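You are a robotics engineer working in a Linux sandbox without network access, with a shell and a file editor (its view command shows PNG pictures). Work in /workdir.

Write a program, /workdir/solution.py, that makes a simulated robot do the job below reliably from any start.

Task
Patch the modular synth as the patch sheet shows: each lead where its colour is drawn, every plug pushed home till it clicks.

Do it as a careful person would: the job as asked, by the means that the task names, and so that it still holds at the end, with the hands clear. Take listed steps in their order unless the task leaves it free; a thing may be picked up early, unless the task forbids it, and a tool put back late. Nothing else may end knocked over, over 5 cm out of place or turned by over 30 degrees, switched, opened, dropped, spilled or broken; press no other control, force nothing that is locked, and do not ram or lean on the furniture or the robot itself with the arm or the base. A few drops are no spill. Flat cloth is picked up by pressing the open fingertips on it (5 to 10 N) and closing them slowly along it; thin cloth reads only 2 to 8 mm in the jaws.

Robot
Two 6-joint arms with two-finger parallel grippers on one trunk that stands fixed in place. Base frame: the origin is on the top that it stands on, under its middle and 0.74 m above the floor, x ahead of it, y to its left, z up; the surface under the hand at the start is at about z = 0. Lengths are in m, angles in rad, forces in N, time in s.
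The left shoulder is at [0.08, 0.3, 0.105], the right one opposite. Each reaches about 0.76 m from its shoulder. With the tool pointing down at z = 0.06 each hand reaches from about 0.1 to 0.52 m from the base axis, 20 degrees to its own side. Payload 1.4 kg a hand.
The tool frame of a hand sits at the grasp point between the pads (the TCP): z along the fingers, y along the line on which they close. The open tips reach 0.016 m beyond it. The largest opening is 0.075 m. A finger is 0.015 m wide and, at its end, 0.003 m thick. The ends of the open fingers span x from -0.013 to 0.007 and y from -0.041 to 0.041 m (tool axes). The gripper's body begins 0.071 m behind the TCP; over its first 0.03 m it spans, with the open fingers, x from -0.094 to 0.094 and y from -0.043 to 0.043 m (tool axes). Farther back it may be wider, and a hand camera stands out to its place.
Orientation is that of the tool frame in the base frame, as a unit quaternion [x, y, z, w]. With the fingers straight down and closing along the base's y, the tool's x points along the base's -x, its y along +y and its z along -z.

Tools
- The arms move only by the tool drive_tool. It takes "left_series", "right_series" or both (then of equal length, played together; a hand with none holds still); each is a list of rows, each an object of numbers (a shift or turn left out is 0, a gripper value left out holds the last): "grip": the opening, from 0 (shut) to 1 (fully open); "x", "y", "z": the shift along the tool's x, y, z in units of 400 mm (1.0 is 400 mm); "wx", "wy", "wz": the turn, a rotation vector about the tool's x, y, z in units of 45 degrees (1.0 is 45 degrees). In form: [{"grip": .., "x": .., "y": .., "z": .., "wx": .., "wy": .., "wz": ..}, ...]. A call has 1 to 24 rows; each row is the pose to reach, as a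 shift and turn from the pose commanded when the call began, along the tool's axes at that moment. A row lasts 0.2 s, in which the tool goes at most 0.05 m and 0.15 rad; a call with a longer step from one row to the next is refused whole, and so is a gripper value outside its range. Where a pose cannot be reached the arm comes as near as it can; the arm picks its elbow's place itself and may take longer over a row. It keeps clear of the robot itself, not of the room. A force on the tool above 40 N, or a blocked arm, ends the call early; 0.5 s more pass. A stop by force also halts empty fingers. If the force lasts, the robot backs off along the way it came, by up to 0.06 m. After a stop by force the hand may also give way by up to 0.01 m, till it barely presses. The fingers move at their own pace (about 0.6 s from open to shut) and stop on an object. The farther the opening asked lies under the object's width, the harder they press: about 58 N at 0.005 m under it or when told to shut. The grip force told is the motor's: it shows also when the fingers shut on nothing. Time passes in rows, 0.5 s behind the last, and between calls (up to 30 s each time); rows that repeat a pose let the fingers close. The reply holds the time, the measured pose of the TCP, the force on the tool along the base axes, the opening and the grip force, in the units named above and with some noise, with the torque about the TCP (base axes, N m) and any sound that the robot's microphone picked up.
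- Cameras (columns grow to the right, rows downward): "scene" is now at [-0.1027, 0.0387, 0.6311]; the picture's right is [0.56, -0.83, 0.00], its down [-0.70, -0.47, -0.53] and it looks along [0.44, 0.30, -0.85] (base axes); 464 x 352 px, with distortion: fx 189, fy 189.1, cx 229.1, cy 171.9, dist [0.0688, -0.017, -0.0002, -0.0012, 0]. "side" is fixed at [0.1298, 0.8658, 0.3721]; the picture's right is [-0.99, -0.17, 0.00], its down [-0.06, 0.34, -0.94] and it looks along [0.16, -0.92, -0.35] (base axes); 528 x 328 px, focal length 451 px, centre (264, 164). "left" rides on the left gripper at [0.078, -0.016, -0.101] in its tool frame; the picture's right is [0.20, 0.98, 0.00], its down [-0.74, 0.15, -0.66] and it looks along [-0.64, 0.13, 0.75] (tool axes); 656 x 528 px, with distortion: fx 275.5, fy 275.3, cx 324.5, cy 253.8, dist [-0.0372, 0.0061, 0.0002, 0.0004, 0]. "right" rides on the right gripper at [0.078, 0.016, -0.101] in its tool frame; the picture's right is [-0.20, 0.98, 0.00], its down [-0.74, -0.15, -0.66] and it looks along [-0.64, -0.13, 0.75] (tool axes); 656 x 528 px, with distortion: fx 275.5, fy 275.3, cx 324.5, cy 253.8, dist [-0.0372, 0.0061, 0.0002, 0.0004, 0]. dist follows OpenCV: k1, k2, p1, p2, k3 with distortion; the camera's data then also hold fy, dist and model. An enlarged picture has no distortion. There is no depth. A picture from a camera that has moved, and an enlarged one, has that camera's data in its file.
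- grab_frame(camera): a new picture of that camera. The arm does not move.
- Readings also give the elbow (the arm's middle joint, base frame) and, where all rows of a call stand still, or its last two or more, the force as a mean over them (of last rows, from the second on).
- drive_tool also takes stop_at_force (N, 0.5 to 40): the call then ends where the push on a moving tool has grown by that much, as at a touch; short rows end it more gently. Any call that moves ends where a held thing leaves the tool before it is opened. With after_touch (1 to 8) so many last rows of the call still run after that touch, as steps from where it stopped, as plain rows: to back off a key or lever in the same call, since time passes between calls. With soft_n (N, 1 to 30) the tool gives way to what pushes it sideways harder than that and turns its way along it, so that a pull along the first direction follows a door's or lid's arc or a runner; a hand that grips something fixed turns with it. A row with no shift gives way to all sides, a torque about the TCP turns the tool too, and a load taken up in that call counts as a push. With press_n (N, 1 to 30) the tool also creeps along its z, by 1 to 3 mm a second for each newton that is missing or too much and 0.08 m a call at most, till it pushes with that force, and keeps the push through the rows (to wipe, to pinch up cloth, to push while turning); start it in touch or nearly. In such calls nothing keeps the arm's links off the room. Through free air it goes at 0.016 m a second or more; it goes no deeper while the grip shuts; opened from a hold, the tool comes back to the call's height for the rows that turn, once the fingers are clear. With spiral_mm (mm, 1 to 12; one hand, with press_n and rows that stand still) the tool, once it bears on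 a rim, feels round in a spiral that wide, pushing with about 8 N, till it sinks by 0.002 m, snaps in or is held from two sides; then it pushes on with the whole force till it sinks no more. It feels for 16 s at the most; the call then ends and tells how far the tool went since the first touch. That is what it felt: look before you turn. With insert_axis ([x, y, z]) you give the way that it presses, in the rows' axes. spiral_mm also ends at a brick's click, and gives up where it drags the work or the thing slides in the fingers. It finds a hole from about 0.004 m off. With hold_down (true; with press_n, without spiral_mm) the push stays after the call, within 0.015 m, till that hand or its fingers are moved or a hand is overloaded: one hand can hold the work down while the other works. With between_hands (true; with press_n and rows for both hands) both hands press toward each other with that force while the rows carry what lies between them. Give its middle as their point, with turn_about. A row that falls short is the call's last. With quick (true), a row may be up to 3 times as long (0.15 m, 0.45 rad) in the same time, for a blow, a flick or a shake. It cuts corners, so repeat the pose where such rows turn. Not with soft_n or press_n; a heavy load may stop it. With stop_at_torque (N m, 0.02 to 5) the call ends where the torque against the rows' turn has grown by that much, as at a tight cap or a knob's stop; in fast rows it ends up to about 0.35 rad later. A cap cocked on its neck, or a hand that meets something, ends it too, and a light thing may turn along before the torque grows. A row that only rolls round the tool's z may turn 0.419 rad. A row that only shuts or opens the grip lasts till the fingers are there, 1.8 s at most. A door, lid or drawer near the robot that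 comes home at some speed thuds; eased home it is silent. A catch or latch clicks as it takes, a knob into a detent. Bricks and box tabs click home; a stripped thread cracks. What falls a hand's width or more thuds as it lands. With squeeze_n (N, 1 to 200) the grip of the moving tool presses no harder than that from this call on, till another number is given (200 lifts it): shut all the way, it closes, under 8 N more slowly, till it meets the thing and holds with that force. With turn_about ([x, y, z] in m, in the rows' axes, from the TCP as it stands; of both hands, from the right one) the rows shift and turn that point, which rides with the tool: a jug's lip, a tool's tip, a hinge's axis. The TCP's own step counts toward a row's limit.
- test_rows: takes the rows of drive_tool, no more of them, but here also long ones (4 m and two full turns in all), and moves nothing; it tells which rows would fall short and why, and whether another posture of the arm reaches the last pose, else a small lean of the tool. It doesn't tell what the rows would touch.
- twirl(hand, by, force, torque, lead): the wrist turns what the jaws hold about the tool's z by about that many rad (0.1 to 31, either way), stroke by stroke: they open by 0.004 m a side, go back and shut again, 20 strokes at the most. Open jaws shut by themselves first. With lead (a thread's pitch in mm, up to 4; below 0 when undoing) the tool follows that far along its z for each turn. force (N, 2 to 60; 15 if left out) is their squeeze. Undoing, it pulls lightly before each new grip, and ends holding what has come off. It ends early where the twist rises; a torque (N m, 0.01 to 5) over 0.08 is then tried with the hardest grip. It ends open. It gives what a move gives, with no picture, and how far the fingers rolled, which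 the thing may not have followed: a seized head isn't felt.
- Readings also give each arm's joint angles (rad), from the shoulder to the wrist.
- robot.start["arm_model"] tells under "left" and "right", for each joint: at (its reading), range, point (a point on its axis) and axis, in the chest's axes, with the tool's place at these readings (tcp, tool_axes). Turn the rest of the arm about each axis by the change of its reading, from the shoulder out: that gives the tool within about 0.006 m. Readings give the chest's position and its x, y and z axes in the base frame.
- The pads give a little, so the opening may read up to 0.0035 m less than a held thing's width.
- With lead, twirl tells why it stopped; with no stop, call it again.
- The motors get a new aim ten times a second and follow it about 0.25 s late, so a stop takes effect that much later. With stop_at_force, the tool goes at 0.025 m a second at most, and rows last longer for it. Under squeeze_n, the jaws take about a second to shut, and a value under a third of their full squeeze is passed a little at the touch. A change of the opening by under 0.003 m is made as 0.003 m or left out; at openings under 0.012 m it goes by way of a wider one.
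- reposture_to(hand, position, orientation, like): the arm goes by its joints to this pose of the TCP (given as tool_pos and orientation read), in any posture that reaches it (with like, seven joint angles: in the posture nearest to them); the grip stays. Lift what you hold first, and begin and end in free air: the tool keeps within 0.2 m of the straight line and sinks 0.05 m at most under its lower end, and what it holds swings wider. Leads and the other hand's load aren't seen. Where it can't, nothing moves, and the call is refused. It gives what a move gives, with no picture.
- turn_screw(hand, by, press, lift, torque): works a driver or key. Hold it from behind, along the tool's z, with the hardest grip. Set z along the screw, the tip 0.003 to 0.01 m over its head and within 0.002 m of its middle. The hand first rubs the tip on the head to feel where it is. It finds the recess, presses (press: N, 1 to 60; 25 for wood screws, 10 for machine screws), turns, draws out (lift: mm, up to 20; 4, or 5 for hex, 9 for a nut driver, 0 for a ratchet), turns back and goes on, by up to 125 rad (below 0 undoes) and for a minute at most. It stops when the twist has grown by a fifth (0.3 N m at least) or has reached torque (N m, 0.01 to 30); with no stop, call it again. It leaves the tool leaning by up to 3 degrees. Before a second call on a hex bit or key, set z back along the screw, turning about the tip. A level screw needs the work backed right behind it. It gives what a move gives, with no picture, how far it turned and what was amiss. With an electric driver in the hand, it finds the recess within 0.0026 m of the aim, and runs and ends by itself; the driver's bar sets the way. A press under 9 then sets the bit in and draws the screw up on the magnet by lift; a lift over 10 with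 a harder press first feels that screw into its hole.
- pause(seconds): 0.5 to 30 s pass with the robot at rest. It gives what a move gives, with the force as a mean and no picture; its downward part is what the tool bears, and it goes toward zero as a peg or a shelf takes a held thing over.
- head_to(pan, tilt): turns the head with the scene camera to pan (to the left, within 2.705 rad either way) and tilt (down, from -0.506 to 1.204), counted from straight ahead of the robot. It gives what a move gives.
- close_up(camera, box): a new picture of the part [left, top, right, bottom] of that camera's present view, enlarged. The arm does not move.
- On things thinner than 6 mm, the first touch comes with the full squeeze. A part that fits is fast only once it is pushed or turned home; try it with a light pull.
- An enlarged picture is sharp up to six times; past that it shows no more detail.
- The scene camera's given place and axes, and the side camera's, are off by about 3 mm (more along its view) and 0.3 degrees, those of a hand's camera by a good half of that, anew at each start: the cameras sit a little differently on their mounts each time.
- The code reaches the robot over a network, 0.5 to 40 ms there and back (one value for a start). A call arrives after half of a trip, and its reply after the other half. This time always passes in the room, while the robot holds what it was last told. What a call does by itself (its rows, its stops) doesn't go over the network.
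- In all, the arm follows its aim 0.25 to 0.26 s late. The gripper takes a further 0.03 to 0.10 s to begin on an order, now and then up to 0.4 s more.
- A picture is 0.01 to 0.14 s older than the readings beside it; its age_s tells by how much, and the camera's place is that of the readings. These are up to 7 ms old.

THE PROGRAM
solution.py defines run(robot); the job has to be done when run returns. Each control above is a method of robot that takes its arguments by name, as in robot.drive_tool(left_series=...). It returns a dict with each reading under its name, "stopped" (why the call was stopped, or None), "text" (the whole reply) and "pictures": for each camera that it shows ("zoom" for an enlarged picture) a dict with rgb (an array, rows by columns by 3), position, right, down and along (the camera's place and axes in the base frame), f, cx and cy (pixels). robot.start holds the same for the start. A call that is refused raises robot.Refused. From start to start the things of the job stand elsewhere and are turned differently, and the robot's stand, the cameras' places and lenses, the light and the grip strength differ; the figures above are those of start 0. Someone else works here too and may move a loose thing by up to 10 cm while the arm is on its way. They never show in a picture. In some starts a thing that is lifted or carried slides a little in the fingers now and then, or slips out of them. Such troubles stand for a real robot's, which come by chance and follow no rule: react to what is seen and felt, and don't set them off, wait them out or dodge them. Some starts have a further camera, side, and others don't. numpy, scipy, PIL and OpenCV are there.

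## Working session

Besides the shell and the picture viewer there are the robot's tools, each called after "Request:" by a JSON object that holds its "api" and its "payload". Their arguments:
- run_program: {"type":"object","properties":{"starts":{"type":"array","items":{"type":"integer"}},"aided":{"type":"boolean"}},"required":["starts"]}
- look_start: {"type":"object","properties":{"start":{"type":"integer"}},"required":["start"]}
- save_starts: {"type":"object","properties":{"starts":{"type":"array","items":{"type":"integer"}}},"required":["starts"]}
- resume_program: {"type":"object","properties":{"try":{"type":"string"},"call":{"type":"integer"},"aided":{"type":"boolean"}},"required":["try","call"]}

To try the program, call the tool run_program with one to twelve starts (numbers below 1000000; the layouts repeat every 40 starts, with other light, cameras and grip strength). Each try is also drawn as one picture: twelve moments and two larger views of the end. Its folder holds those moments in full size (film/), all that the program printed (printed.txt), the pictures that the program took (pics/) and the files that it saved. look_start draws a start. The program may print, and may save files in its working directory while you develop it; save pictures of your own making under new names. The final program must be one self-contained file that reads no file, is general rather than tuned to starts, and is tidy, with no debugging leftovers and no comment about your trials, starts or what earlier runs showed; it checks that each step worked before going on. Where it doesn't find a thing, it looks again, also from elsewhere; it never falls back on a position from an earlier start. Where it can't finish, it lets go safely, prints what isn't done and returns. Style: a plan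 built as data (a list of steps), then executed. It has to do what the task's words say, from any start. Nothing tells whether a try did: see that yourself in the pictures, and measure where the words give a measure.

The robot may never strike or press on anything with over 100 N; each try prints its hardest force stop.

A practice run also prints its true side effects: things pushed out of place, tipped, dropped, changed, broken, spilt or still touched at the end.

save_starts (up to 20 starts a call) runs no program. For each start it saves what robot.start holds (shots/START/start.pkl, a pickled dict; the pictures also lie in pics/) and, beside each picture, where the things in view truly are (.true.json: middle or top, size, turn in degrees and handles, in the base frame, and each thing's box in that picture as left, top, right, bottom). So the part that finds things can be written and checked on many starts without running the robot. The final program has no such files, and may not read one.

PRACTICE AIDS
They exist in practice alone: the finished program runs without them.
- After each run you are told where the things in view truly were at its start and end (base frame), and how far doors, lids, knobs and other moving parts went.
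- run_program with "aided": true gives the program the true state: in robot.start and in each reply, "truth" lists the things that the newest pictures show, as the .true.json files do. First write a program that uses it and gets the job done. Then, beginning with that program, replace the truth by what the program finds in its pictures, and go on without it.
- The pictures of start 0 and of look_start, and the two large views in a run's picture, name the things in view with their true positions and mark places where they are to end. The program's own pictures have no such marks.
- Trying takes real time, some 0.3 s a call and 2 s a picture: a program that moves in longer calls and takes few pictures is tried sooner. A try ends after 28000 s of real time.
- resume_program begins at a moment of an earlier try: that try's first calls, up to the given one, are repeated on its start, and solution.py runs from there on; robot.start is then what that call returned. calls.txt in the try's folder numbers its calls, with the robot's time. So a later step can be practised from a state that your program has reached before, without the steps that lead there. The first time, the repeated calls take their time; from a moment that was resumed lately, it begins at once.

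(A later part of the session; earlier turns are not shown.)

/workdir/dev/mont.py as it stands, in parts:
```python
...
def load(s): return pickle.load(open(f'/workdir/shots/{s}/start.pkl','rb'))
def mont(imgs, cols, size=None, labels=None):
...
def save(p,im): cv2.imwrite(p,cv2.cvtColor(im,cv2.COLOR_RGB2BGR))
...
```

View /workdir/dev/v/a.png

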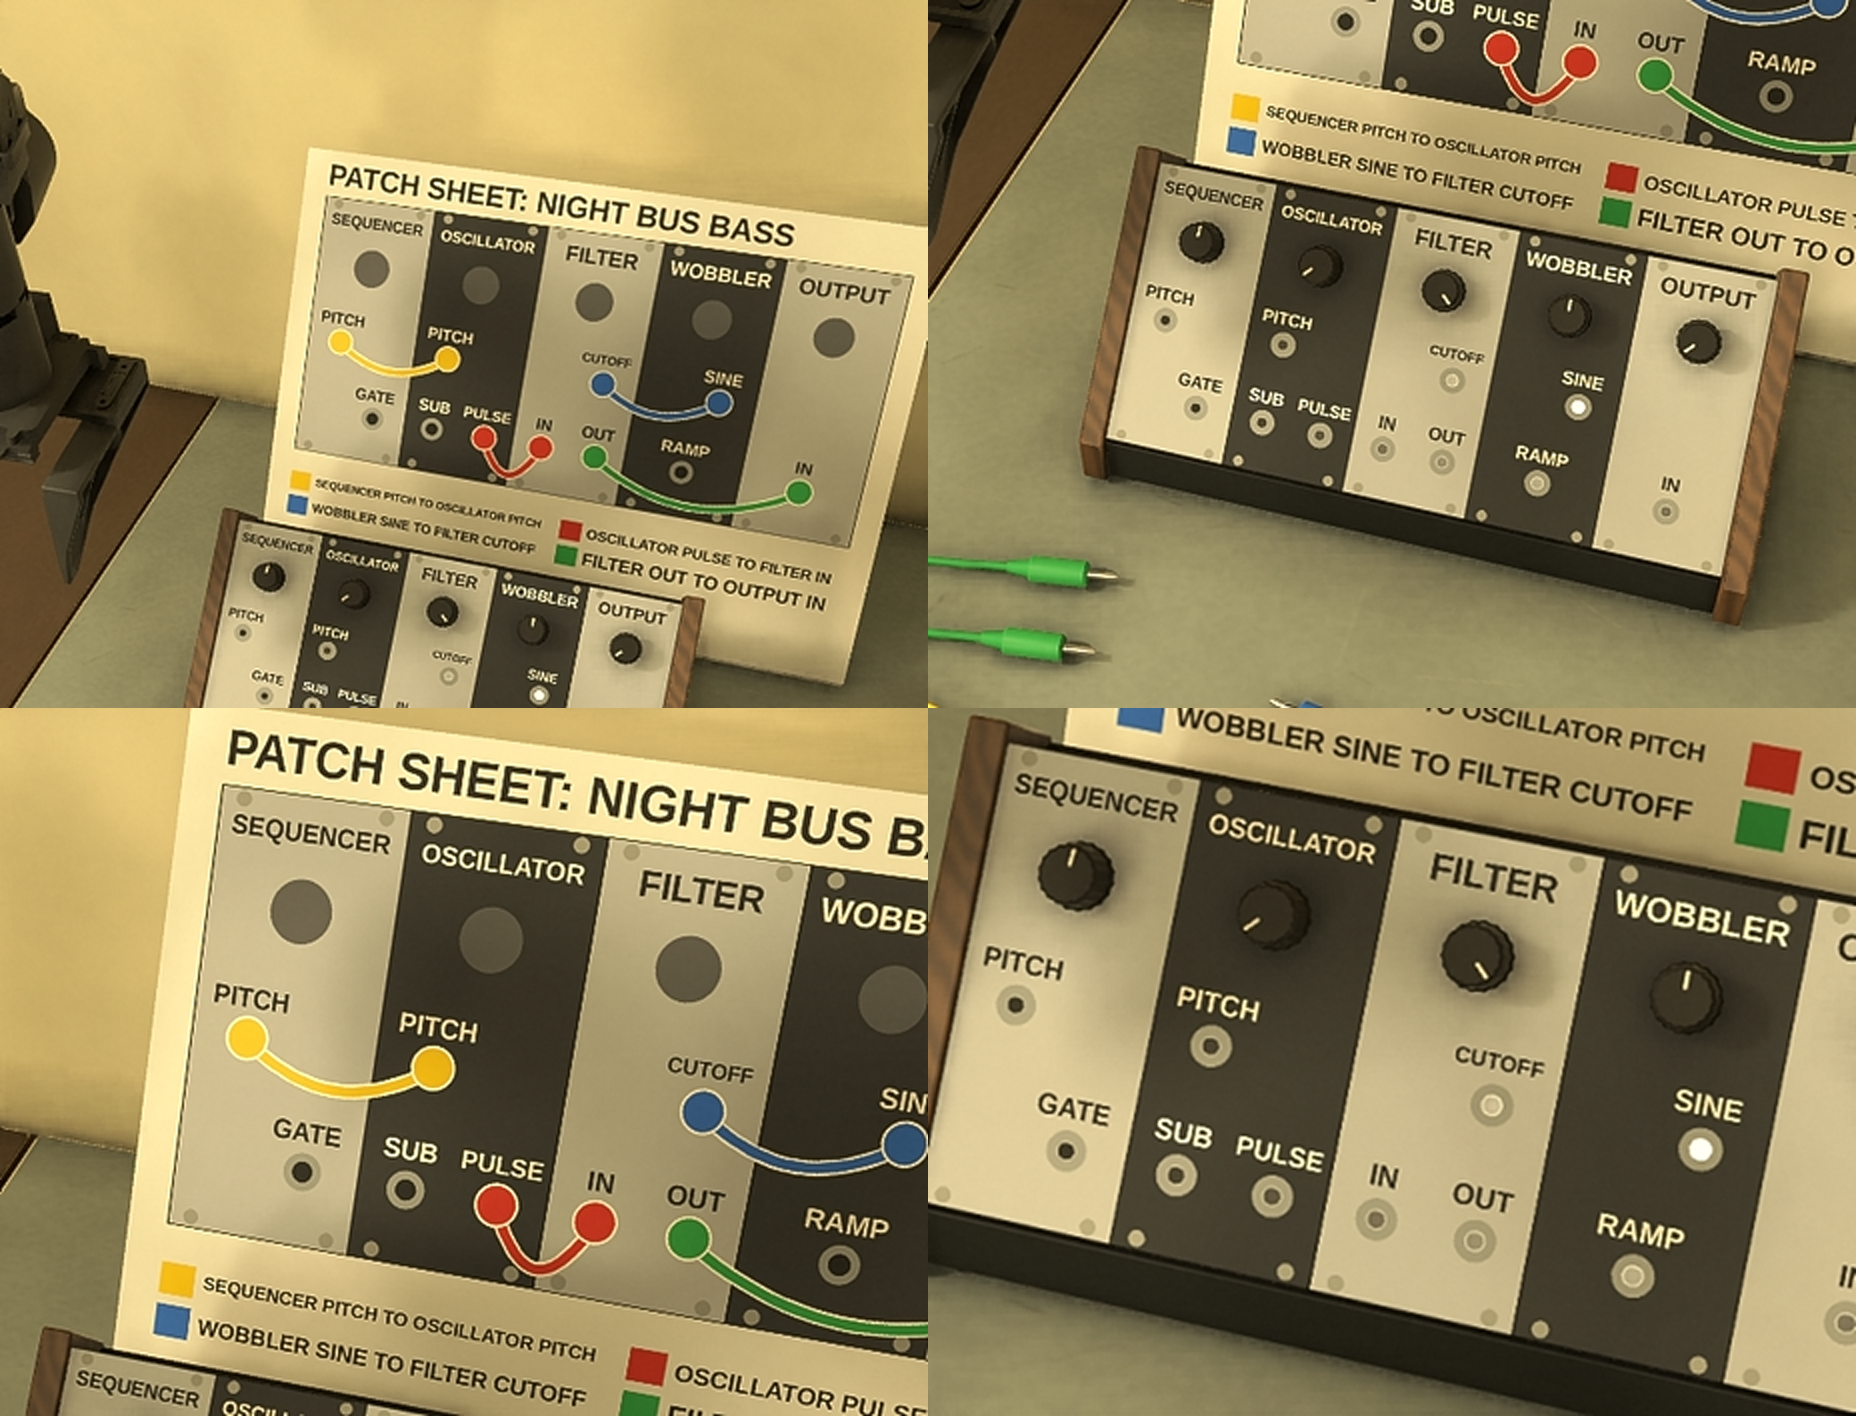

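View /workdir/runs/003_start0/film.png

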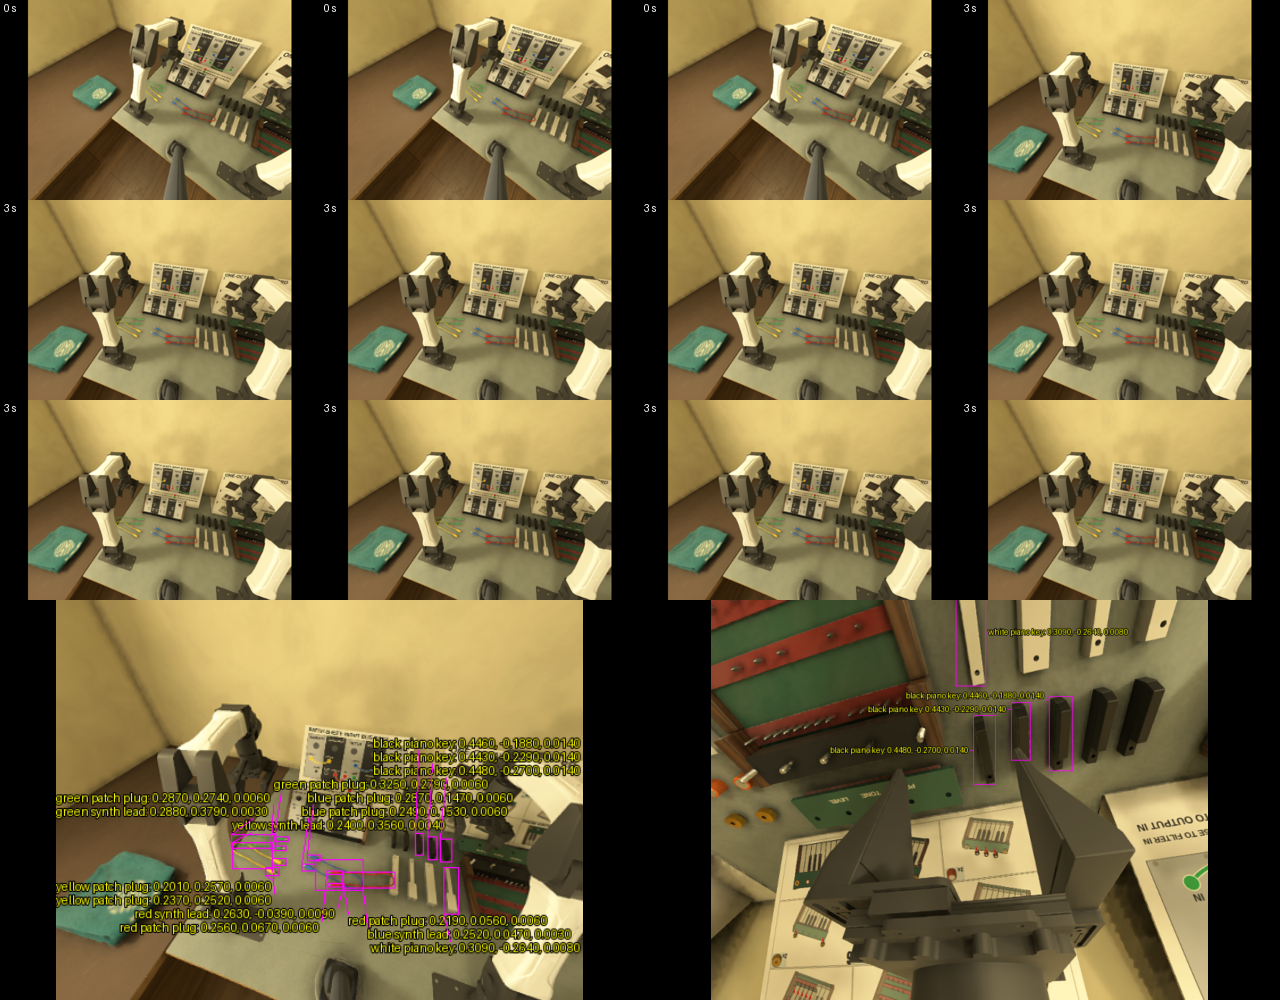

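```bash
cd /workdir/dev; cat > kin.py <<'EOF'
import numpy as np
from scipy.spatial.transform import Rotation as Rot
def unit(v):
    v=np.asarray(v,float); return v/np.linalg.norm(v)
def rv(v): return Rot.from_rotvec(v).as_matrix()
def logR(R): return Rot.from_matrix(R).as_rotvec()
class Kin:
    def __init__(s,start,hand):
        m=start['arm_model'][hand]; s.idx=[0,1,3,4,5,6]
        s.at=np.array(m['at'])[s.idx]; s.lim=np.array(m['range'])[s.idx]
        c=np.array(start['chest position'])
        s.pt=np.array(m['point'])[s.idx]+c; s.ax=np.array([unit(m['axis'][i]) for i in s.idx])
        s.tcp=np.array(m['tcp'])+c; s.R0=Rot.from_matrix(np.array(m['tool_axes']).T).as_matrix()
    def fk(s,q,full=False):
        R=np.eye(3); t=np.zeros(3); P=[];A=[]
        for i in range(6):
            P.append(R@s.pt[i]+t); A.append(R@s.ax[i])
            Ri=rv(s.ax[i]*(q[i]-s.at[i])); t=t+R@(s.pt[i]-Ri@s.pt[i]); R=R@Ri
        p=R@s.tcp+t
        if full: return p,R@s.R0,np.array(P),np.array(A)
        return p,R@s.R0
    def ik(s,p,R,q0=None,clip=False):
        q=np.array(s.at if q0 is None else q0,float)
        for it in range(60):
            pp,RR,P,A=s.fk(q,True)
            e=np.r_[p-pp,0.2*logR(R@RR.T)]
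            if np.linalg.norm(e)<1e-5: break
            J=np.r_[np.cross(A,pp-P).T,0.2*A.T]
            dq=J.T@np.linalg.solve(J@J.T+1e-5*np.eye(6),e)
            q=q+dq*min(1,0.4/np.abs(dq).max())
            if clip: q=np.clip(q,s.lim[:,0],s.lim[:,1])
        q[5]=(q[5]+np.pi)%(2*np.pi)-np.pi
        m=np.minimum(q-s.lim[:,0],s.lim[:,1]-q)
        return q,np.linalg.norm(e),m
def tool_for(p,d,alpha):
    "plug direction p, side d on which the body stands"
    p=unit(p); d=unit(d-p*(d@p))
    z=p*np.cos(alpha)-d*np.sin(alpha); x=p*np.sin(alpha)+d*np.cos(alpha)
    return np.c_[x,np.cross(z,x),z]
EOF
cat > k1.py <<'EOF'
from kin import *
from mont import load
np.set_printoptions(precision=2,suppress=True,linewidth=150)
st=load(0); K={h:Kin(st,h) for h in ('left','right')}
n=unit([1,0,-1]); up=unit([1,0,1]); ey=np.array([0,1.,0])
for hand in ('left','right'):
  for jack in ([0.405,0.03,0.05],[0.405,0.2,0.05],[0.43,0.33,0.075]):
    for al in (30,45):
        print(hand,jack,al)
        out=''
        for phi in range(-180,180,15):
            d=up*np.cos(np.radians(phi))+ey*np.sin(np.radians(phi))
            q,e,m=K[hand].ik(np.array(jack)-0.03*n,tool_for(n,d,np.radians(al)))
            out+=f' {phi}:'+('--' if e>1e-3 else f'{m.min():.2f}/{m.argmin()+1}')
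        print(out)
EOF
python3 k1.py
```

```text
left [0.405, 0.03, 0.05] 30
 -180:0.59/5 -165:0.46/5 -150:0.38/5 -135:0.34/6 -120:-0.14/6 -105:-0.51/6 -90:-0.79/6 -75:-1.01/6 -60:-0.96/6 -45:-0.78/6 -30:-0.61/6 -15:-0.43/6 0:-0.25/6 15:-0.06/6 30:0.14/6 45:0.36/6 60:0.58/6 75:0.81/6 90:0.73/3 105:0.67/3 120:0.62/3 135:0.60/3 150:0.61/3 165:0.63/3
left [0.405, 0.03, 0.05] 45
 -180:0.16/4 -165:0.28/5 -150:0.11/5 -135:-0.32/6 -120:-0.84/6 -105:-1.04/6 -90:-0.99/6 -75:-0.88/6 -60:-0.78/6 -45:-0.67/6 -30:-0.57/6 -15:-0.45/6 0:-0.31/6 15:-0.16/6 30:0.02/6 45:0.23/6 60:0.47/6 75:0.72/6 90:0.59/3 105:0.49/3 120:0.42/3 135:0.40/3 150:0.25/4 165:0.17/4
left [0.405, 0.2, 0.05] 30
 -180:0.19/3 -165:0.23/3 -150:0.29/3 -135:0.38/3 -120:0.50/3 -105:0.16/6 -90:-0.19/6 -75:-0.48/6 -60:-0.72/6 -45:-0.92/6 -30:-1.05/6 -15:-0.88/6 0:-0.70/6 15:-0.51/6 30:-0.31/6 45:-0.09/6 60:0.15/6 75:0.41/6 90:0.43/3 105:0.34/3 120:0.27/3 135:0.21/3 150:0.18/3 165:0.18/3
left [0.405, 0.2, 0.05] 45
 -180:-0.11/4 -165:-0.02/4 -150:0.18/3 -135:0.30/5 -120:0.25/5 -105:-0.31/6 -90:-0.65/6 -75:-0.85/6 -60:-0.99/6 -45:-1.06/6 -30:-0.95/6 -15:-0.85/6 0:-0.74/6 15:-0.62/6 30:-0.48/6 45:-0.30/6 60:-0.08/6 75:0.21/6 90:0.42/3 105:0.26/3 120:0.13/3 135:0.04/3 150:-0.00/3 165:-0.07/4
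left [0.43, 0.33, 0.075] 30
 -180:0.25/3 -165:0.25/3 -150:0.28/3 -135:0.33/3 -120:0.40/3 -105:0.49/3 -90:0.43/6 -75:0.14/6 -60:-0.13/6 -45:-0.38/6 -30:-0.59/6 -15:-0.79/6 0:-0.97/6 15:-1.01/6 30:-0.82/6 45:-0.61/6 60:-0.38/6 75:-0.11/6 90:0.19/6 105:0.53/6 120:0.46/3 135:0.37/3 150:0.31/3 165:0.26/3
left [0.43, 0.33, 0.075] 45
 -180:0.05/3 -165:0.05/3 -150:0.10/3 -135:0.18/3 -120:0.30/3 -105:0.47/3 -90:0.22/6 -75:-0.14/6 -60:-0.40/6 -45:-0.59/6 -30:-0.74/6 -15:-0.87/6 0:-0.98/6 15:-1.07/6 30:-0.95/6 45:-0.82/6 60:-0.66/6 75:-0.45/6 90:-0.14/6 105:0.33/6 120:0.41/3 135:0.25/3 150:0.15/3 165:0.08/3
right [0.405, 0.03, 0.05] 30
 -180:0.51/5 -165:0.65/5 -150:0.80/5 -135:0.82/3 -120:0.83/3 -105:0.87/3 -90:0.93/3 -75:0.89/6 -60:0.67/6 -45:0.45/6 -30:0.24/6 -15:0.04/6 0:-0.15/6 15:-0.34/6 30:-0.51/6 45:-0.68/6 60:-0.86/6 75:-1.04/6 90:-0.91/6 105:-0.65/6 120:-0.32/6 135:0.14/6 150:0.34/5 165:0.40/5
right [0.405, 0.03, 0.05] 45
 -180:0.28/4 -165:0.28/4 -150:0.35/4 -135:0.48/4 -120:0.61/3 -105:0.66/3 -90:0.76/3 -75:0.82/6 -60:0.58/6 -45:0.35/6 -30:0.14/6 -15:-0.05/6 0:-0.21/6 15:-0.36/6 30:-0.48/6 45:-0.59/6 60:-- 75:-- 90:-0.90/6 105:-1.02/6 120:-0.99/6 135:-0.68/6 150:0.05/5 165:0.21/5
right [0.405, 0.2, 0.05] 30
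 -180:0.39/5 -165:0.51/5 -150:0.65/5 -135:0.80/5 -120:0.94/5 -105:1.07/5 -90:1.18/5 -75:1.04/6 -60:0.84/6 -45:0.63/6 -30:0.16/3 -15:-- 0:-- 15:-- 30:-- 45:-- 60:-- 75:-- 90:-- 105:-- 120:-- 135:-- 150:-- 165:0.30/5
right [0.405, 0.2, 0.05] 45
 -180:0.27/5 -165:0.47/5 -150:0.68/5 -135:0.83/4 -120:0.97/4 -105:1.16/4 -90:1.17/6 -75:0.98/6 -60:0.77/6 -45:0.56/6 -30:-- -15:-- 0:-- 15:-- 30:-- 45:-- 60:-- 75:-- 90:-- 105:-- 120:-- 135:-- 150:-- 165:0.08/5
right [0.43, 0.33, 0.075] 30
 -180:-- -165:-- -150:-- -135:-- -120:-- -105:-- -90:-- -75:-- -60:-- -45:-- -30:-- -15:-- 0:-- 15:-- 30:-- 45:-- 60:-- 75:-- 90:-- 105:-- 120:-- 135:-- 150:-- 165:--
right [0.43, 0.33, 0.075] 45
 -180:-- -165:-- -150:-- -135:0.35/3 -120:0.49/3 -105:0.30/3 -90:-- -75:-- -60:-- -45:-- -30:-- -15:-- 0:-- 15:-- 30:-- 45:-- 60:-- 75:-- 90:-- 105:-- 120:-- 135:-- 150:-- 165:--
```

```bash
cd /workdir; cat > solution.py <<'EOF'
import sys, os
print(os.getcwd(), os.path.exists('/workdir/dev/kin.py'))
import numpy as np, pickle
from scipy.spatial.transform import Rotation as Rot
def pose(r,h): return np.array(r[h+'_tool_pos']), Rot.from_quat(r[h+'_orientation']).as_matrix()
def run(robot):
    st={'r':robot.start}
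    def goto(h,p,R,grip=None):
        p0,R0=pose(st['r'],h)
        d=R0.T@(np.array(p)-p0); w=Rot.from_matrix(R0.T@R).as_rotvec()
        n=max(1,int(np.ceil(max(np.linalg.norm(d)/0.04,np.linalg.norm(w)/0.14))))
        rows=[dict(zip(('x','y','z','wx','wy','wz'),map(float,np.r_[d/0.4,w/(np.pi/4)]*i/n))) for i in range(1,n+1)]
        if grip is not None:
            for x in rows: x['grip']=grip
        st['r']=robot.drive_tool(**{h+'_series':rows+rows[-1:]*2})
        print(st['r']['text'].split('right_tool')[0])
    D=np.diag([-1.,1,-1])
    goto('left',[0.36,0.29,0.15],D)
    goto('left',[0.28,0.12,0.10],D,grip=0.16)
    robot.head_to(pan=0.3,tilt=0.85)
    P={c:robot.grab_frame(camera=c)['pictures'][c] for c in ('scene','side')}
    def zoom(c,X,wm):
        p=P[c]; d=np.array(X)-p['position']
        u=np.array([p['cx']+p['f']*d@p['right']/(d@p['along']),p['cy']+p['f']*d@p['down']/(d@p['along'])])
        w=wm*p['f']/(d@p['along'])
        return robot.close_up(camera=c,box=[int(u[0]-w),int(u[1]-w*0.8),int(u[0]+w),int(u[1]+w*0.8)])
    for yaw in (0,90,-90):
        goto('left',[0.28,0.12,0.10],Rot.from_euler('z',yaw,degrees=True).as_matrix()@D)
        for c in ('scene','side'): zoom(c,[0.28,0.12,0.17],0.14)
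    robot.grab_frame(camera='left')
EOF
```

```text
(no output)
```

Request:
{"api": "run_program", "payload": {"starts": [0]}}

```text
start 0: the program ran to its end; ended at 14 s after 15 calls; force stops 0; side effects: none; picture: runs/004_start0/film.png
truly, at the start (base frame, m): yellow synth lead middle [0.24, 0.356, 0.004]; yellow patch plug middle [0.201, 0.257, 0.006], turned -11.0 degrees; yellow patch plug middle [0.237, 0.252, 0.006], turned -9.0 degrees; red synth lead middle [0.263, -0.039, 0.009]; red patch plug middle [0.219, 0.056, 0.006], turned -7.0 degrees; red patch plug middle [0.256, 0.067, 0.006], turned -173.0 degrees; blue synth lead middle [0.252, 0.047, 0.003]; blue patch plug middle [0.249, 0.153, 0.006], turned 6.0 degrees; blue patch plug middle [0.287, 0.147, 0.006], turned 69.0 degrees; green synth lead middle [0.288, 0.379, 0.003]; green patch plug middle [0.287, 0.274, 0.006], turned -172.0 degrees; green patch plug middle [0.325, 0.279, 0.006], turned 15.0 degrees; sequencer knob middle [0.446, 0.255, 0.103], turned to 141.3 degrees (shut 0.0, open 270.0); oscillator knob middle [0.448, 0.199, 0.103], turned to 0.0 degrees (shut 0.0, open 270.0); black piano key middle [0.448, -0.27, 0.014], turned -89.0 degrees; black piano key middle [0.443, -0.229, 0.014], turned -90.0 degrees
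truly, at the end (base frame, m): yellow synth lead middle [0.24, 0.356, 0.004]; yellow patch plug middle [0.201, 0.257, 0.006], turned -11.0 degrees; yellow patch plug middle [0.237, 0.252, 0.006], turned -9.0 degrees; red synth lead middle [0.263, -0.039, 0.009]; red patch plug middle [0.219, 0.056, 0.006], turned -7.0 degrees; red patch plug middle [0.256, 0.067, 0.006], turned -173.0 degrees; blue synth lead middle [0.252, 0.047, 0.003]; blue patch plug middle [0.249, 0.153, 0.006], turned 6.0 degrees; blue patch plug middle [0.287, 0.147, 0.006], turned 69.0 degrees; green synth lead middle [0.288, 0.379, 0.003]; green patch plug middle [0.287, 0.274, 0.006], turned -172.0 degrees; green patch plug middle [0.325, 0.279, 0.006], turned 15.0 degrees; black piano key middle [0.448, -0.27, 0.014], turned -89.0 degrees; black piano key middle [0.443, -0.229, 0.014], turned -90.0 degrees; white piano key middle [0.309, -0.264, 0.008], turned -91.0 degrees; black piano key middle [0.446, -0.188, 0.014], turned -89.0 degrees
truly, parts that move: sequencer knob turns from 0 (shut) to 270 (open) degrees: 141.3 at the start, 141.3 to 141.3 on the way, 141.3 at the end; oscillator knob turns from 0 (shut) to 270 (open) degrees: 0 at the start, 0 to 0 on the way, 0 at the end
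/workdir/runs/004_start0 True
time_s: 1.4
left_tool_pos: [0.3693, 0.2902, 0.1455]
left_orientation: [0.0, 1.0, -0.007, 0.008]
left_ft_force: [3.2, 0.4, 0.5]
left_mean force: [2.48, 0.27, 1.14]
left_ft_torque: [0.01, -0.03, -0.03]
left_gripper_width: 0.075
left_grip_force: 0.0
left_joint angles: [0.021, 0.305, 0.0, 1.389, 1.433, 1.557, 0.021]
left_elbow: [0.1588, 0.2983, 0.3571]

time_s: 3.3
left_tool_pos: [0.2693, 0.121, 0.1037]
left_orientation: [0.005, 1.0, 0.006, -0.022]
left_ft_force: [2.4, -1.3, 0.3]
left_mean force: [1.56, -1.0, 1.14]
left_ft_torque: [-0.01, 0.07, 0.0]
left_gripper_width: 0.0125
left_grip_force: 0.1
left_joint angles: [0.609, 0.188, 0.0, 1.712, 1.285, 1.557, 0.597]
left_elbow: [0.117, 0.26, 0.3639]

time_s: 5.6
left_tool_pos: [0.2788, 0.1195, 0.0997]
left_orientation: [0.001, 1.0, 0.003, -0.002]
left_ft_force: [2.6, -1.9, 1.7]
left_mean force: [1.66, -1.41, 0.8]
left_ft_torque: [0.0, 0.11, -0.01]
left_gripper_width: 0.0125
left_grip_force: 0.1
left_joint angles: [0.604, 0.188, 0.0, 1.721, 1.239, 1.573, 0.602]
left_elbow: [0.1171, 0.261, 0.3639]

time_s: 8.5
left_tool_pos: [0.2814, 0.1202, 0.0993]
left_orientation: [-0.676, 0.737, 0.0, 0.001]
left_ft_force: [1.8, -0.7, 0.4]
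left_ft_torque: [-0.01, 0.06, 0.0]
left_gripper_width: 0.0125
left_grip_force: 0.1
left_joint angles: [0.545, -0.03, 0.0, 1.955, 1.215, 1.574, 2.026]
left_elbow: [0.0711, 0.2941, 0.3689]
left hand out of reach, approached as far as the arm can: row 12 (row 12: joint 6 at its end (1 is at the shoulder); short by 0.002 m and 0.07 rad)

time_s: 13.8
left_tool_pos: [0.2826, 0.1201, 0.0986]
left_orientation: [0.69, 0.724, 0.001, 0.004]
left_ft_force: [1.2, -1.4, 0.9]
left_mean force: [1.79, -1.52, 0.67]
left_ft_torque: [-0.04, 0.02, -0.01]
left_gripper_width: 0.0125
left_grip_force: 0.0
left_joint angles: [0.784, 0.169, 0.0, 1.745, 1.218, 1.573, -0.738]
left_elbow: [0.106, 0.2551, 0.365]
```

```bash
cd /workdir/dev; cat > show.py <<'EOF'
import sys,glob
from mont import *
# show.py run pattern cols w h [start end]
run,pat,cols,w,h=sys.argv[1],sys.argv[2],int(sys.argv[3]),int(sys.argv[4]),int(sys.argv[5])
d=glob.glob(f'/workdir/runs/{run}*')[0]
fs=sorted(sum([glob.glob(f'{d}/{p}') for p in pat.split(',')],[]))
fs=[f for f in fs if not f.endswith('.json')]
if len(sys.argv)>6: fs=fs[int(sys.argv[6]):int(sys.argv[7])]
save('/workdir/dev/v/a.png',mont([cv2.imread(f)[:,:,::-1] for f in fs],cols,(w,h),[f.split('/')[-1][:-4] for f in fs]))
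print(len(fs))
EOF
python3 show.py 004 'pics/*zoom*' 3 640 520
```

```text
6
```

View /workdir/dev/v/a.png

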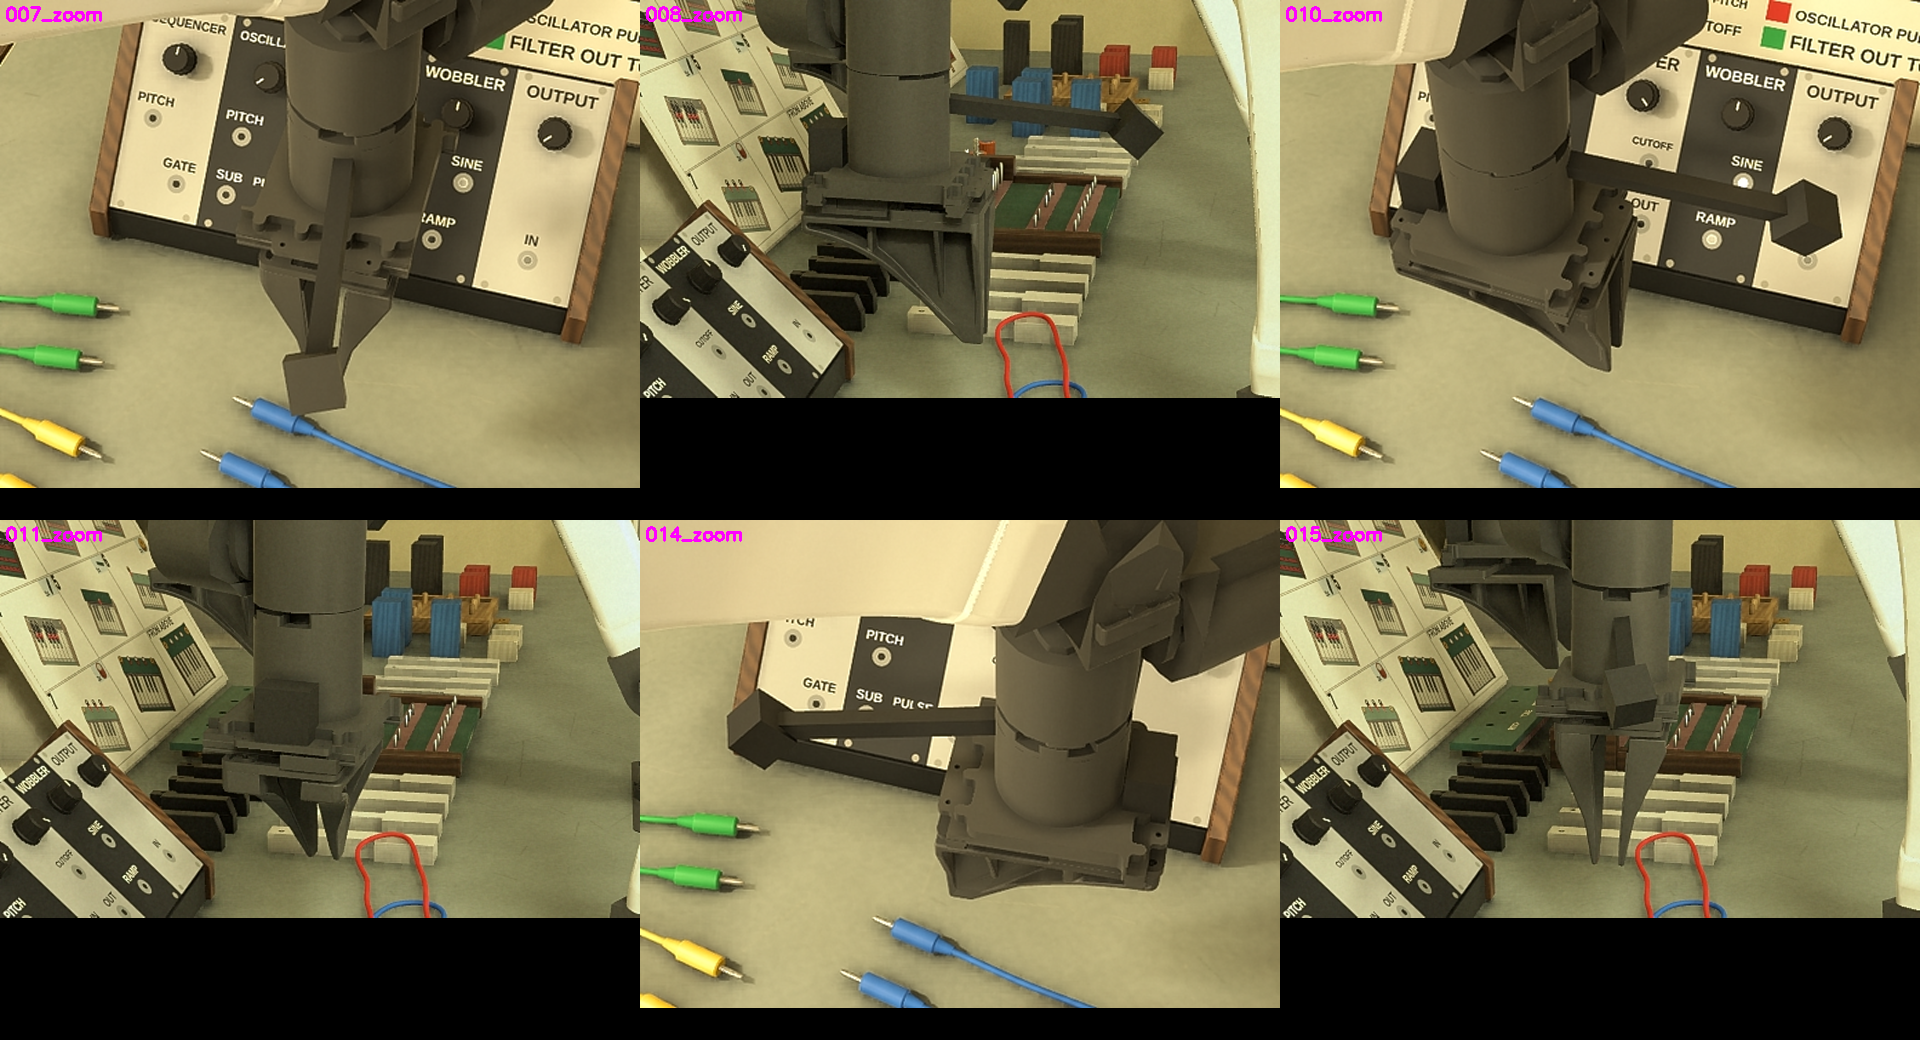

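```bash
cd /workdir; cat > dev/lib.py <<'EOF'
import numpy as np, pickle, cv2
from scipy.spatial.transform import Rotation as Rot
from kin import *
np.set_printoptions(precision=4,suppress=True,linewidth=160)
DOWN=np.diag([-1.,1,-1])
def Rz(d): return rv([0,0,np.radians(d)])
def Ry(d): return rv([0,np.radians(d),0])
def Rx(d): return rv([np.radians(d),0,0])
def pose(r,h): return np.array(r[h+'_tool_pos']), Rot.from_quat(r[h+'_orientation']).as_matrix()
def camR(p): 
    return Rot.from_matrix(np.c_[p['right'],p['down'],p['along']]).as_matrix()
def proj(p,X):
    d=(np.asarray(X,float)-p['position'])@camR(p)
    x=d[...,:2]/d[...,2:]
    if 'dist' in p:
        k=p['dist']; r2=(x**2).sum(-1,keepdims=True); a,b=x[...,:1],x[...,1:]
        x=x*(1+k[0]*r2+k[1]*r2**2)+np.concatenate([2*k[2]*a*b+k[3]*(r2+2*a*a),k[2]*(r2+2*b*b)+2*k[3]*a*b],-1)
    return x*[p['f'],p.get('fy',p['f'])]+[p['cx'],p['cy']]
def rays(p,uv):
    uv=np.asarray(uv,float); K=np.array([[p['f'],0,p['cx']],[0,p.get('fy',p['f']),p['cy']],[0,0,1]])
    x=cv2.undistortPoints(uv.reshape(-1,1,2),K,np.asarray(p.get('dist',np.zeros(5)),float)).reshape(uv.shape)
    return np.concatenate([x,np.ones(x.shape[:-1]+(1,))],-1)@camR(p).T
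def onz(p,uv,z):
    d=rays(p,uv); return p['position']+d*((z-p['position'][2])/d[...,2:])
class Bot:
    def __init__(s,robot):
        s.robot=robot; s.r=robot.start; s.log=[]; s.pics={}
    def call(s,name,**k):
        r=getattr(s.robot,name)(**k)
        if 'left_tool_pos' in r: s.r=r
        s.log.append((name,k,r)); return r
    def dump(s): pickle.dump(s.log,open('log.pkl','wb'))
    def pose(s,h='left'): return pose(s.r,h)
    def brief(s,tag='',h='left'):
        r=s.r; p,R=s.pose(h)
        extra=[l for l in r['text'].split('\n') if not l.startswith(('left_','right_','chest','head','time_s','left joints allow','right joints allow'))]
        print(len(s.log),tag,'t',r['time_s'],p,'z',R[:,2].round(3),'F',r.get(h+'_mean force',r[h+'_ft_force']),'w',r[h+'_gripper_width'],r[h+'_grip_force'],'q',r[h+'_joint angles'],extra or '')
    def rows(s,d,w,step=0.03,astep=0.13,grip=None,hold=2):
        n=max(1,int(np.ceil(max(np.linalg.norm(d)/step,np.linalg.norm(w)/astep))))
        n=min(n,24-hold)
        rows=[dict(zip(('x','y','z','wx','wy','wz'),map(float,np.r_[d/0.4,w/(np.pi/4)]*i/n))) for i in range(1,n+1)]
        if grip is not None:
            for x in rows: x['grip']=float(grip/0.075)
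        return rows+rows[-1:]*hold
    def goto(s,p,R,h='left',grip=None,step=0.03,astep=0.13,hold=2,tag='',**k):
        p0,R0=s.pose(h)
        s.call('drive_tool',**{h+'_series':s.rows(R0.T@(np.array(p)-p0),logR(R0.T@R),step,astep,grip,hold)},**k); s.brief(tag,h)
    def shift(s,d,w=(0,0,0),h='left',**k):
        p0,R0=s.pose(h); s.goto(p0+np.array(d),rv(w)@R0,h,**k)
    def grab(s,c):
        s.pics[c]=s.call('grab_frame',camera=c)['pictures'][c]; return s.pics[c]
    def zoom(s,c,box): return s.call('close_up',camera=c,box=[int(round(b)) for b in box])['pictures']['zoom']
    def zoom_at(s,c,X,wm,p=None):
        p=p or s.pics[c]; u=proj(p,X); w=wm*p['f']/((np.array(X)-p['position'])@p['along'])
        H,W=p['rgb'].shape[:2]; hh=w*H/W
        u=np.clip(u,[w,hh],[W-w,H-hh])
        return s.zoom(c,[u[0]-w,u[1]-hh,u[0]+w,u[1]+hh])
EOF
cat > solution.py <<'EOF'
import sys; sys.path.insert(0,'/workdir/dev')
from lib import *
def run(robot):
    b=Bot(robot)
    b.goto([0.36,0.29,0.15],DOWN)
    for y in (0.25,0.16,0.07):
        b.goto([0.33,y,0.12],Ry(-35)@DOWN,grip=0.075)
        b.grab('left')
        b.zoom('left',[110,0,550,354])
    b.goto([0.33,0.16,0.10],Ry(-40)@DOWN,grip=0.012)
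    b.grab('left'); b.zoom('left',[250,130,400,250])
    b.goto([0.365,0.16,0.08],Ry(-40)@DOWN)
    b.goto([0.365,0.16,0.08],Ry(-40)@DOWN)
    b.grab('left')
    up=unit([1,0,1]); n=unit([1,0,-1]); ey=np.array([0,1.,0])
    for ax in (ey,up,n):
        for sg in (1,1,1,1,-1,-1,-1,-1,-1,-1,1,1):
            p0=b.pose()[0]
            b.shift(ax*sg*0.001,hold=1)
            print('   moved',(b.pose()[0]-p0)@np.c_[ey,up,n]*1000)
            b.grab('left')
    b.dump()
EOF
```

```text
(no output)
```

Request:
{"api": "run_program", "payload": {"starts": [0]}}

```text
start 0: the program ran to its end; ended at 44 s after 88 calls; force stops 0; side effects: none; picture: runs/005_start0/film.png
truly, at the start (base frame, m): yellow synth lead middle [0.24, 0.356, 0.004]; yellow patch plug middle [0.201, 0.257, 0.006], turned -11.0 degrees; yellow patch plug middle [0.237, 0.252, 0.006], turned -9.0 degrees; red synth lead middle [0.263, -0.039, 0.009]; red patch plug middle [0.219, 0.056, 0.006], turned -7.0 degrees; red patch plug middle [0.256, 0.067, 0.006], turned -173.0 degrees; blue synth lead middle [0.252, 0.047, 0.003]; blue patch plug middle [0.249, 0.153, 0.006], turned 6.0 degrees; blue patch plug middle [0.287, 0.147, 0.006], turned 69.0 degrees; green synth lead middle [0.288, 0.379, 0.003]; green patch plug middle [0.287, 0.274, 0.006], turned -172.0 degrees; green patch plug middle [0.325, 0.279, 0.006], turned 15.0 degrees; sequencer knob middle [0.446, 0.255, 0.103], turned to 141.3 degrees (shut 0.0, open 270.0); oscillator knob middle [0.448, 0.199, 0.103], turned to 0.0 degrees (shut 0.0, open 270.0); black piano key middle [0.448, -0.27, 0.014], turned -89.0 degrees; black piano key middle [0.443, -0.229, 0.014], turned -90.0 degrees
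truly, at the end (base frame, m): yellow synth lead middle [0.24, 0.356, 0.004]; yellow patch plug middle [0.201, 0.257, 0.006], turned -11.0 degrees; yellow patch plug middle [0.237, 0.252, 0.006], turned -9.0 degrees; red synth lead middle [0.263, -0.039, 0.009]; red patch plug middle [0.219, 0.056, 0.006], turned -7.0 degrees; red patch plug middle [0.256, 0.067, 0.006], turned -173.0 degrees; blue synth lead middle [0.252, 0.047, 0.003]; blue patch plug middle [0.249, 0.153, 0.006], turned 6.0 degrees; blue patch plug middle [0.287, 0.147, 0.006], turned 69.0 degrees; green synth lead middle [0.288, 0.379, 0.003]; green patch plug middle [0.287, 0.274, 0.006], turned -172.0 degrees; green patch plug middle [0.325, 0.279, 0.006], turned 15.0 degrees; filter knob middle [0.449, 0.143, 0.103], turned to 270.0 degrees (shut 0.0, open 270.0); modular synth middle [0.445, 0.143, 0.063], turned -89.0 degrees; oscillator knob middle [0.448, 0.199, 0.103], turned to 0.0 degrees (shut 0.0, open 270.0); wobbler knob middle [0.45, 0.087, 0.103], turned to 135.0 degrees (shut 0.0, open 270.0)
truly, parts that move: sequencer knob turns from 0 (shut) to 270 (open) degrees: 141.3 at the start, 141.3 to 141.3 on the way, 141.3 at the end; oscillator knob turns from 0 (shut) to 270 (open) degrees: 0 at the start, 0 to 0 on the way, 0 at the end; filter knob turns from 0 (shut) to 270 (open) degrees: 270 at the start, 270 to 270 on the way, 270 at the end; wobbler knob turns from 0 (shut) to 270 (open) degrees: 135 at the start, 135 to 135 on the way, 135 at the end; output knob turns from 0 (shut) to 270 (open) degrees: 0 at the start, 0 to 0 on the way, 0 at the end
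] 
   moved [-0.1    -0.2121  0.0707]
61  t 32.0 [0.365  0.1607 0.0759] z [ 0.639 -0.001 -0.769] F [0.4, 0.3, 0.7] w 0.0125 0.1 q [0.539, -0.124, 0.0, 2.236, 0.41, 1.904, 0.424] 
   moved [-0.3    -0.2121 -0.0707]
63  t 32.9 [0.3652 0.161  0.0759] z [ 0.639 -0.001 -0.769] F [-0.3, 0.0, -0.1] w 0.0125 0.0 q [0.539, -0.124, 0.0, 2.236, 0.41, 1.904, 0.424] 
   moved [0.3    0.1414 0.1414]
65  t 33.8 [0.3651 0.161  0.0758] z [ 0.639 -0.001 -0.769] F [-0.6, 0.5, 0.6] w 0.0125 0.2 q [0.539, -0.124, 0.0, 2.236, 0.41, 1.904, 0.424] 
   moved [ 0.     -0.1414 -0.    ]
67  t 34.7 [0.3655 0.1614 0.0758] z [ 0.639 -0.    -0.769] F [-0.5, -0.6, 0.4] w 0.0125 0.1 q [0.538, -0.124, 0.0, 2.236, 0.41, 1.902, 0.422] 
   moved [0.4    0.2828 0.2828]
69  t 35.7 [0.3655 0.1614 0.0757] z [ 0.639 -0.    -0.769] F [-0.9, 0.7, 0.5] w 0.0125 0.0 q [0.538, -0.124, 0.0, 2.236, 0.41, 1.902, 0.422] 
   moved [ 0.     -0.0707  0.0707]
71  t 36.6 [0.3663 0.1608 0.0748] z [ 0.639 -0.    -0.769] F [-0.7, 0.8, 0.4] w 0.0125 0.0 q [0.538, -0.119, 0.0, 2.236, 0.405, 1.902, 0.422] 
   moved [-0.6    -0.0707  1.2021]
73  t 37.5 [0.3664 0.161  0.0748] z [ 0.639  0.001 -0.769] F [-0.1, -0.1, 0.9] w 0.0125 0.1 q [0.536, -0.119, 0.0, 2.236, 0.405, 1.902, 0.422] 
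   moved [0.2    0.0707 0.0707]
75  t 38.4 [0.3662 0.1607 0.0748] z [ 0.639 -0.    -0.769] F [-0.1, -0.3, 0.0] w 0.0125 0.2 q [0.538, -0.119, 0.0, 2.236, 0.405, 1.902, 0.422] 
   moved [-0.3    -0.1414 -0.1414]
77  t 39.4 [0.3659 0.1603 0.0747] z [ 0.639 -0.001 -0.769] F [0.6, -0.6, 0.6] w 0.0125 0.1 q [0.539, -0.119, 0.0, 2.236, 0.405, 1.902, 0.422] 
   moved [-0.4    -0.2828 -0.1414]
79  t 40.3 [0.366  0.1604 0.0749] z [ 0.639 -0.001 -0.769] F [0.4, -1.3, 0.0] w 0.0125 0.0 q [0.539, -0.119, 0.0, 2.236, 0.405, 1.902, 0.422] 
   moved [ 0.1     0.2121 -0.0707]
81  t 41.2 [0.3659 0.1604 0.0749] z [ 0.639 -0.001 -0.769] F [0.1, 0.5, 0.7] w 0.0125 0.1 q [0.539, -0.119, 0.0, 2.238, 0.405, 1.902, 0.422] 
   moved [ 0.     -0.0707 -0.0707]
83  t 42.1 [0.3657 0.16   0.0749] z [ 0.639 -0.003 -0.769] F [0.4, 0.5, 0.3] w 0.0125 0.1 q [0.541, -0.12, 0.0, 2.238, 0.405, 1.902, 0.424] 
   moved [-0.4    -0.1414 -0.1414]
85  t 43.0 [0.3657 0.1601 0.0749] z [ 0.639 -0.003 -0.769] F [0.2, 0.0, 1.7] w 0.0125 0.1 q [0.541, -0.119, 0.0, 2.238, 0.405, 1.902, 0.424] 
   moved [0.1 0.  0. ]
87  t 43.9 [0.3658 0.1602 0.0748] z [ 0.639 -0.001 -0.769] F [1.0, -1.2, 0.0] w 0.0125 0.0 q [0.539, -0.119, 0.0, 2.238, 0.405, 1.902, 0.424] 
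   moved [0.1    0.     0.1414]
```

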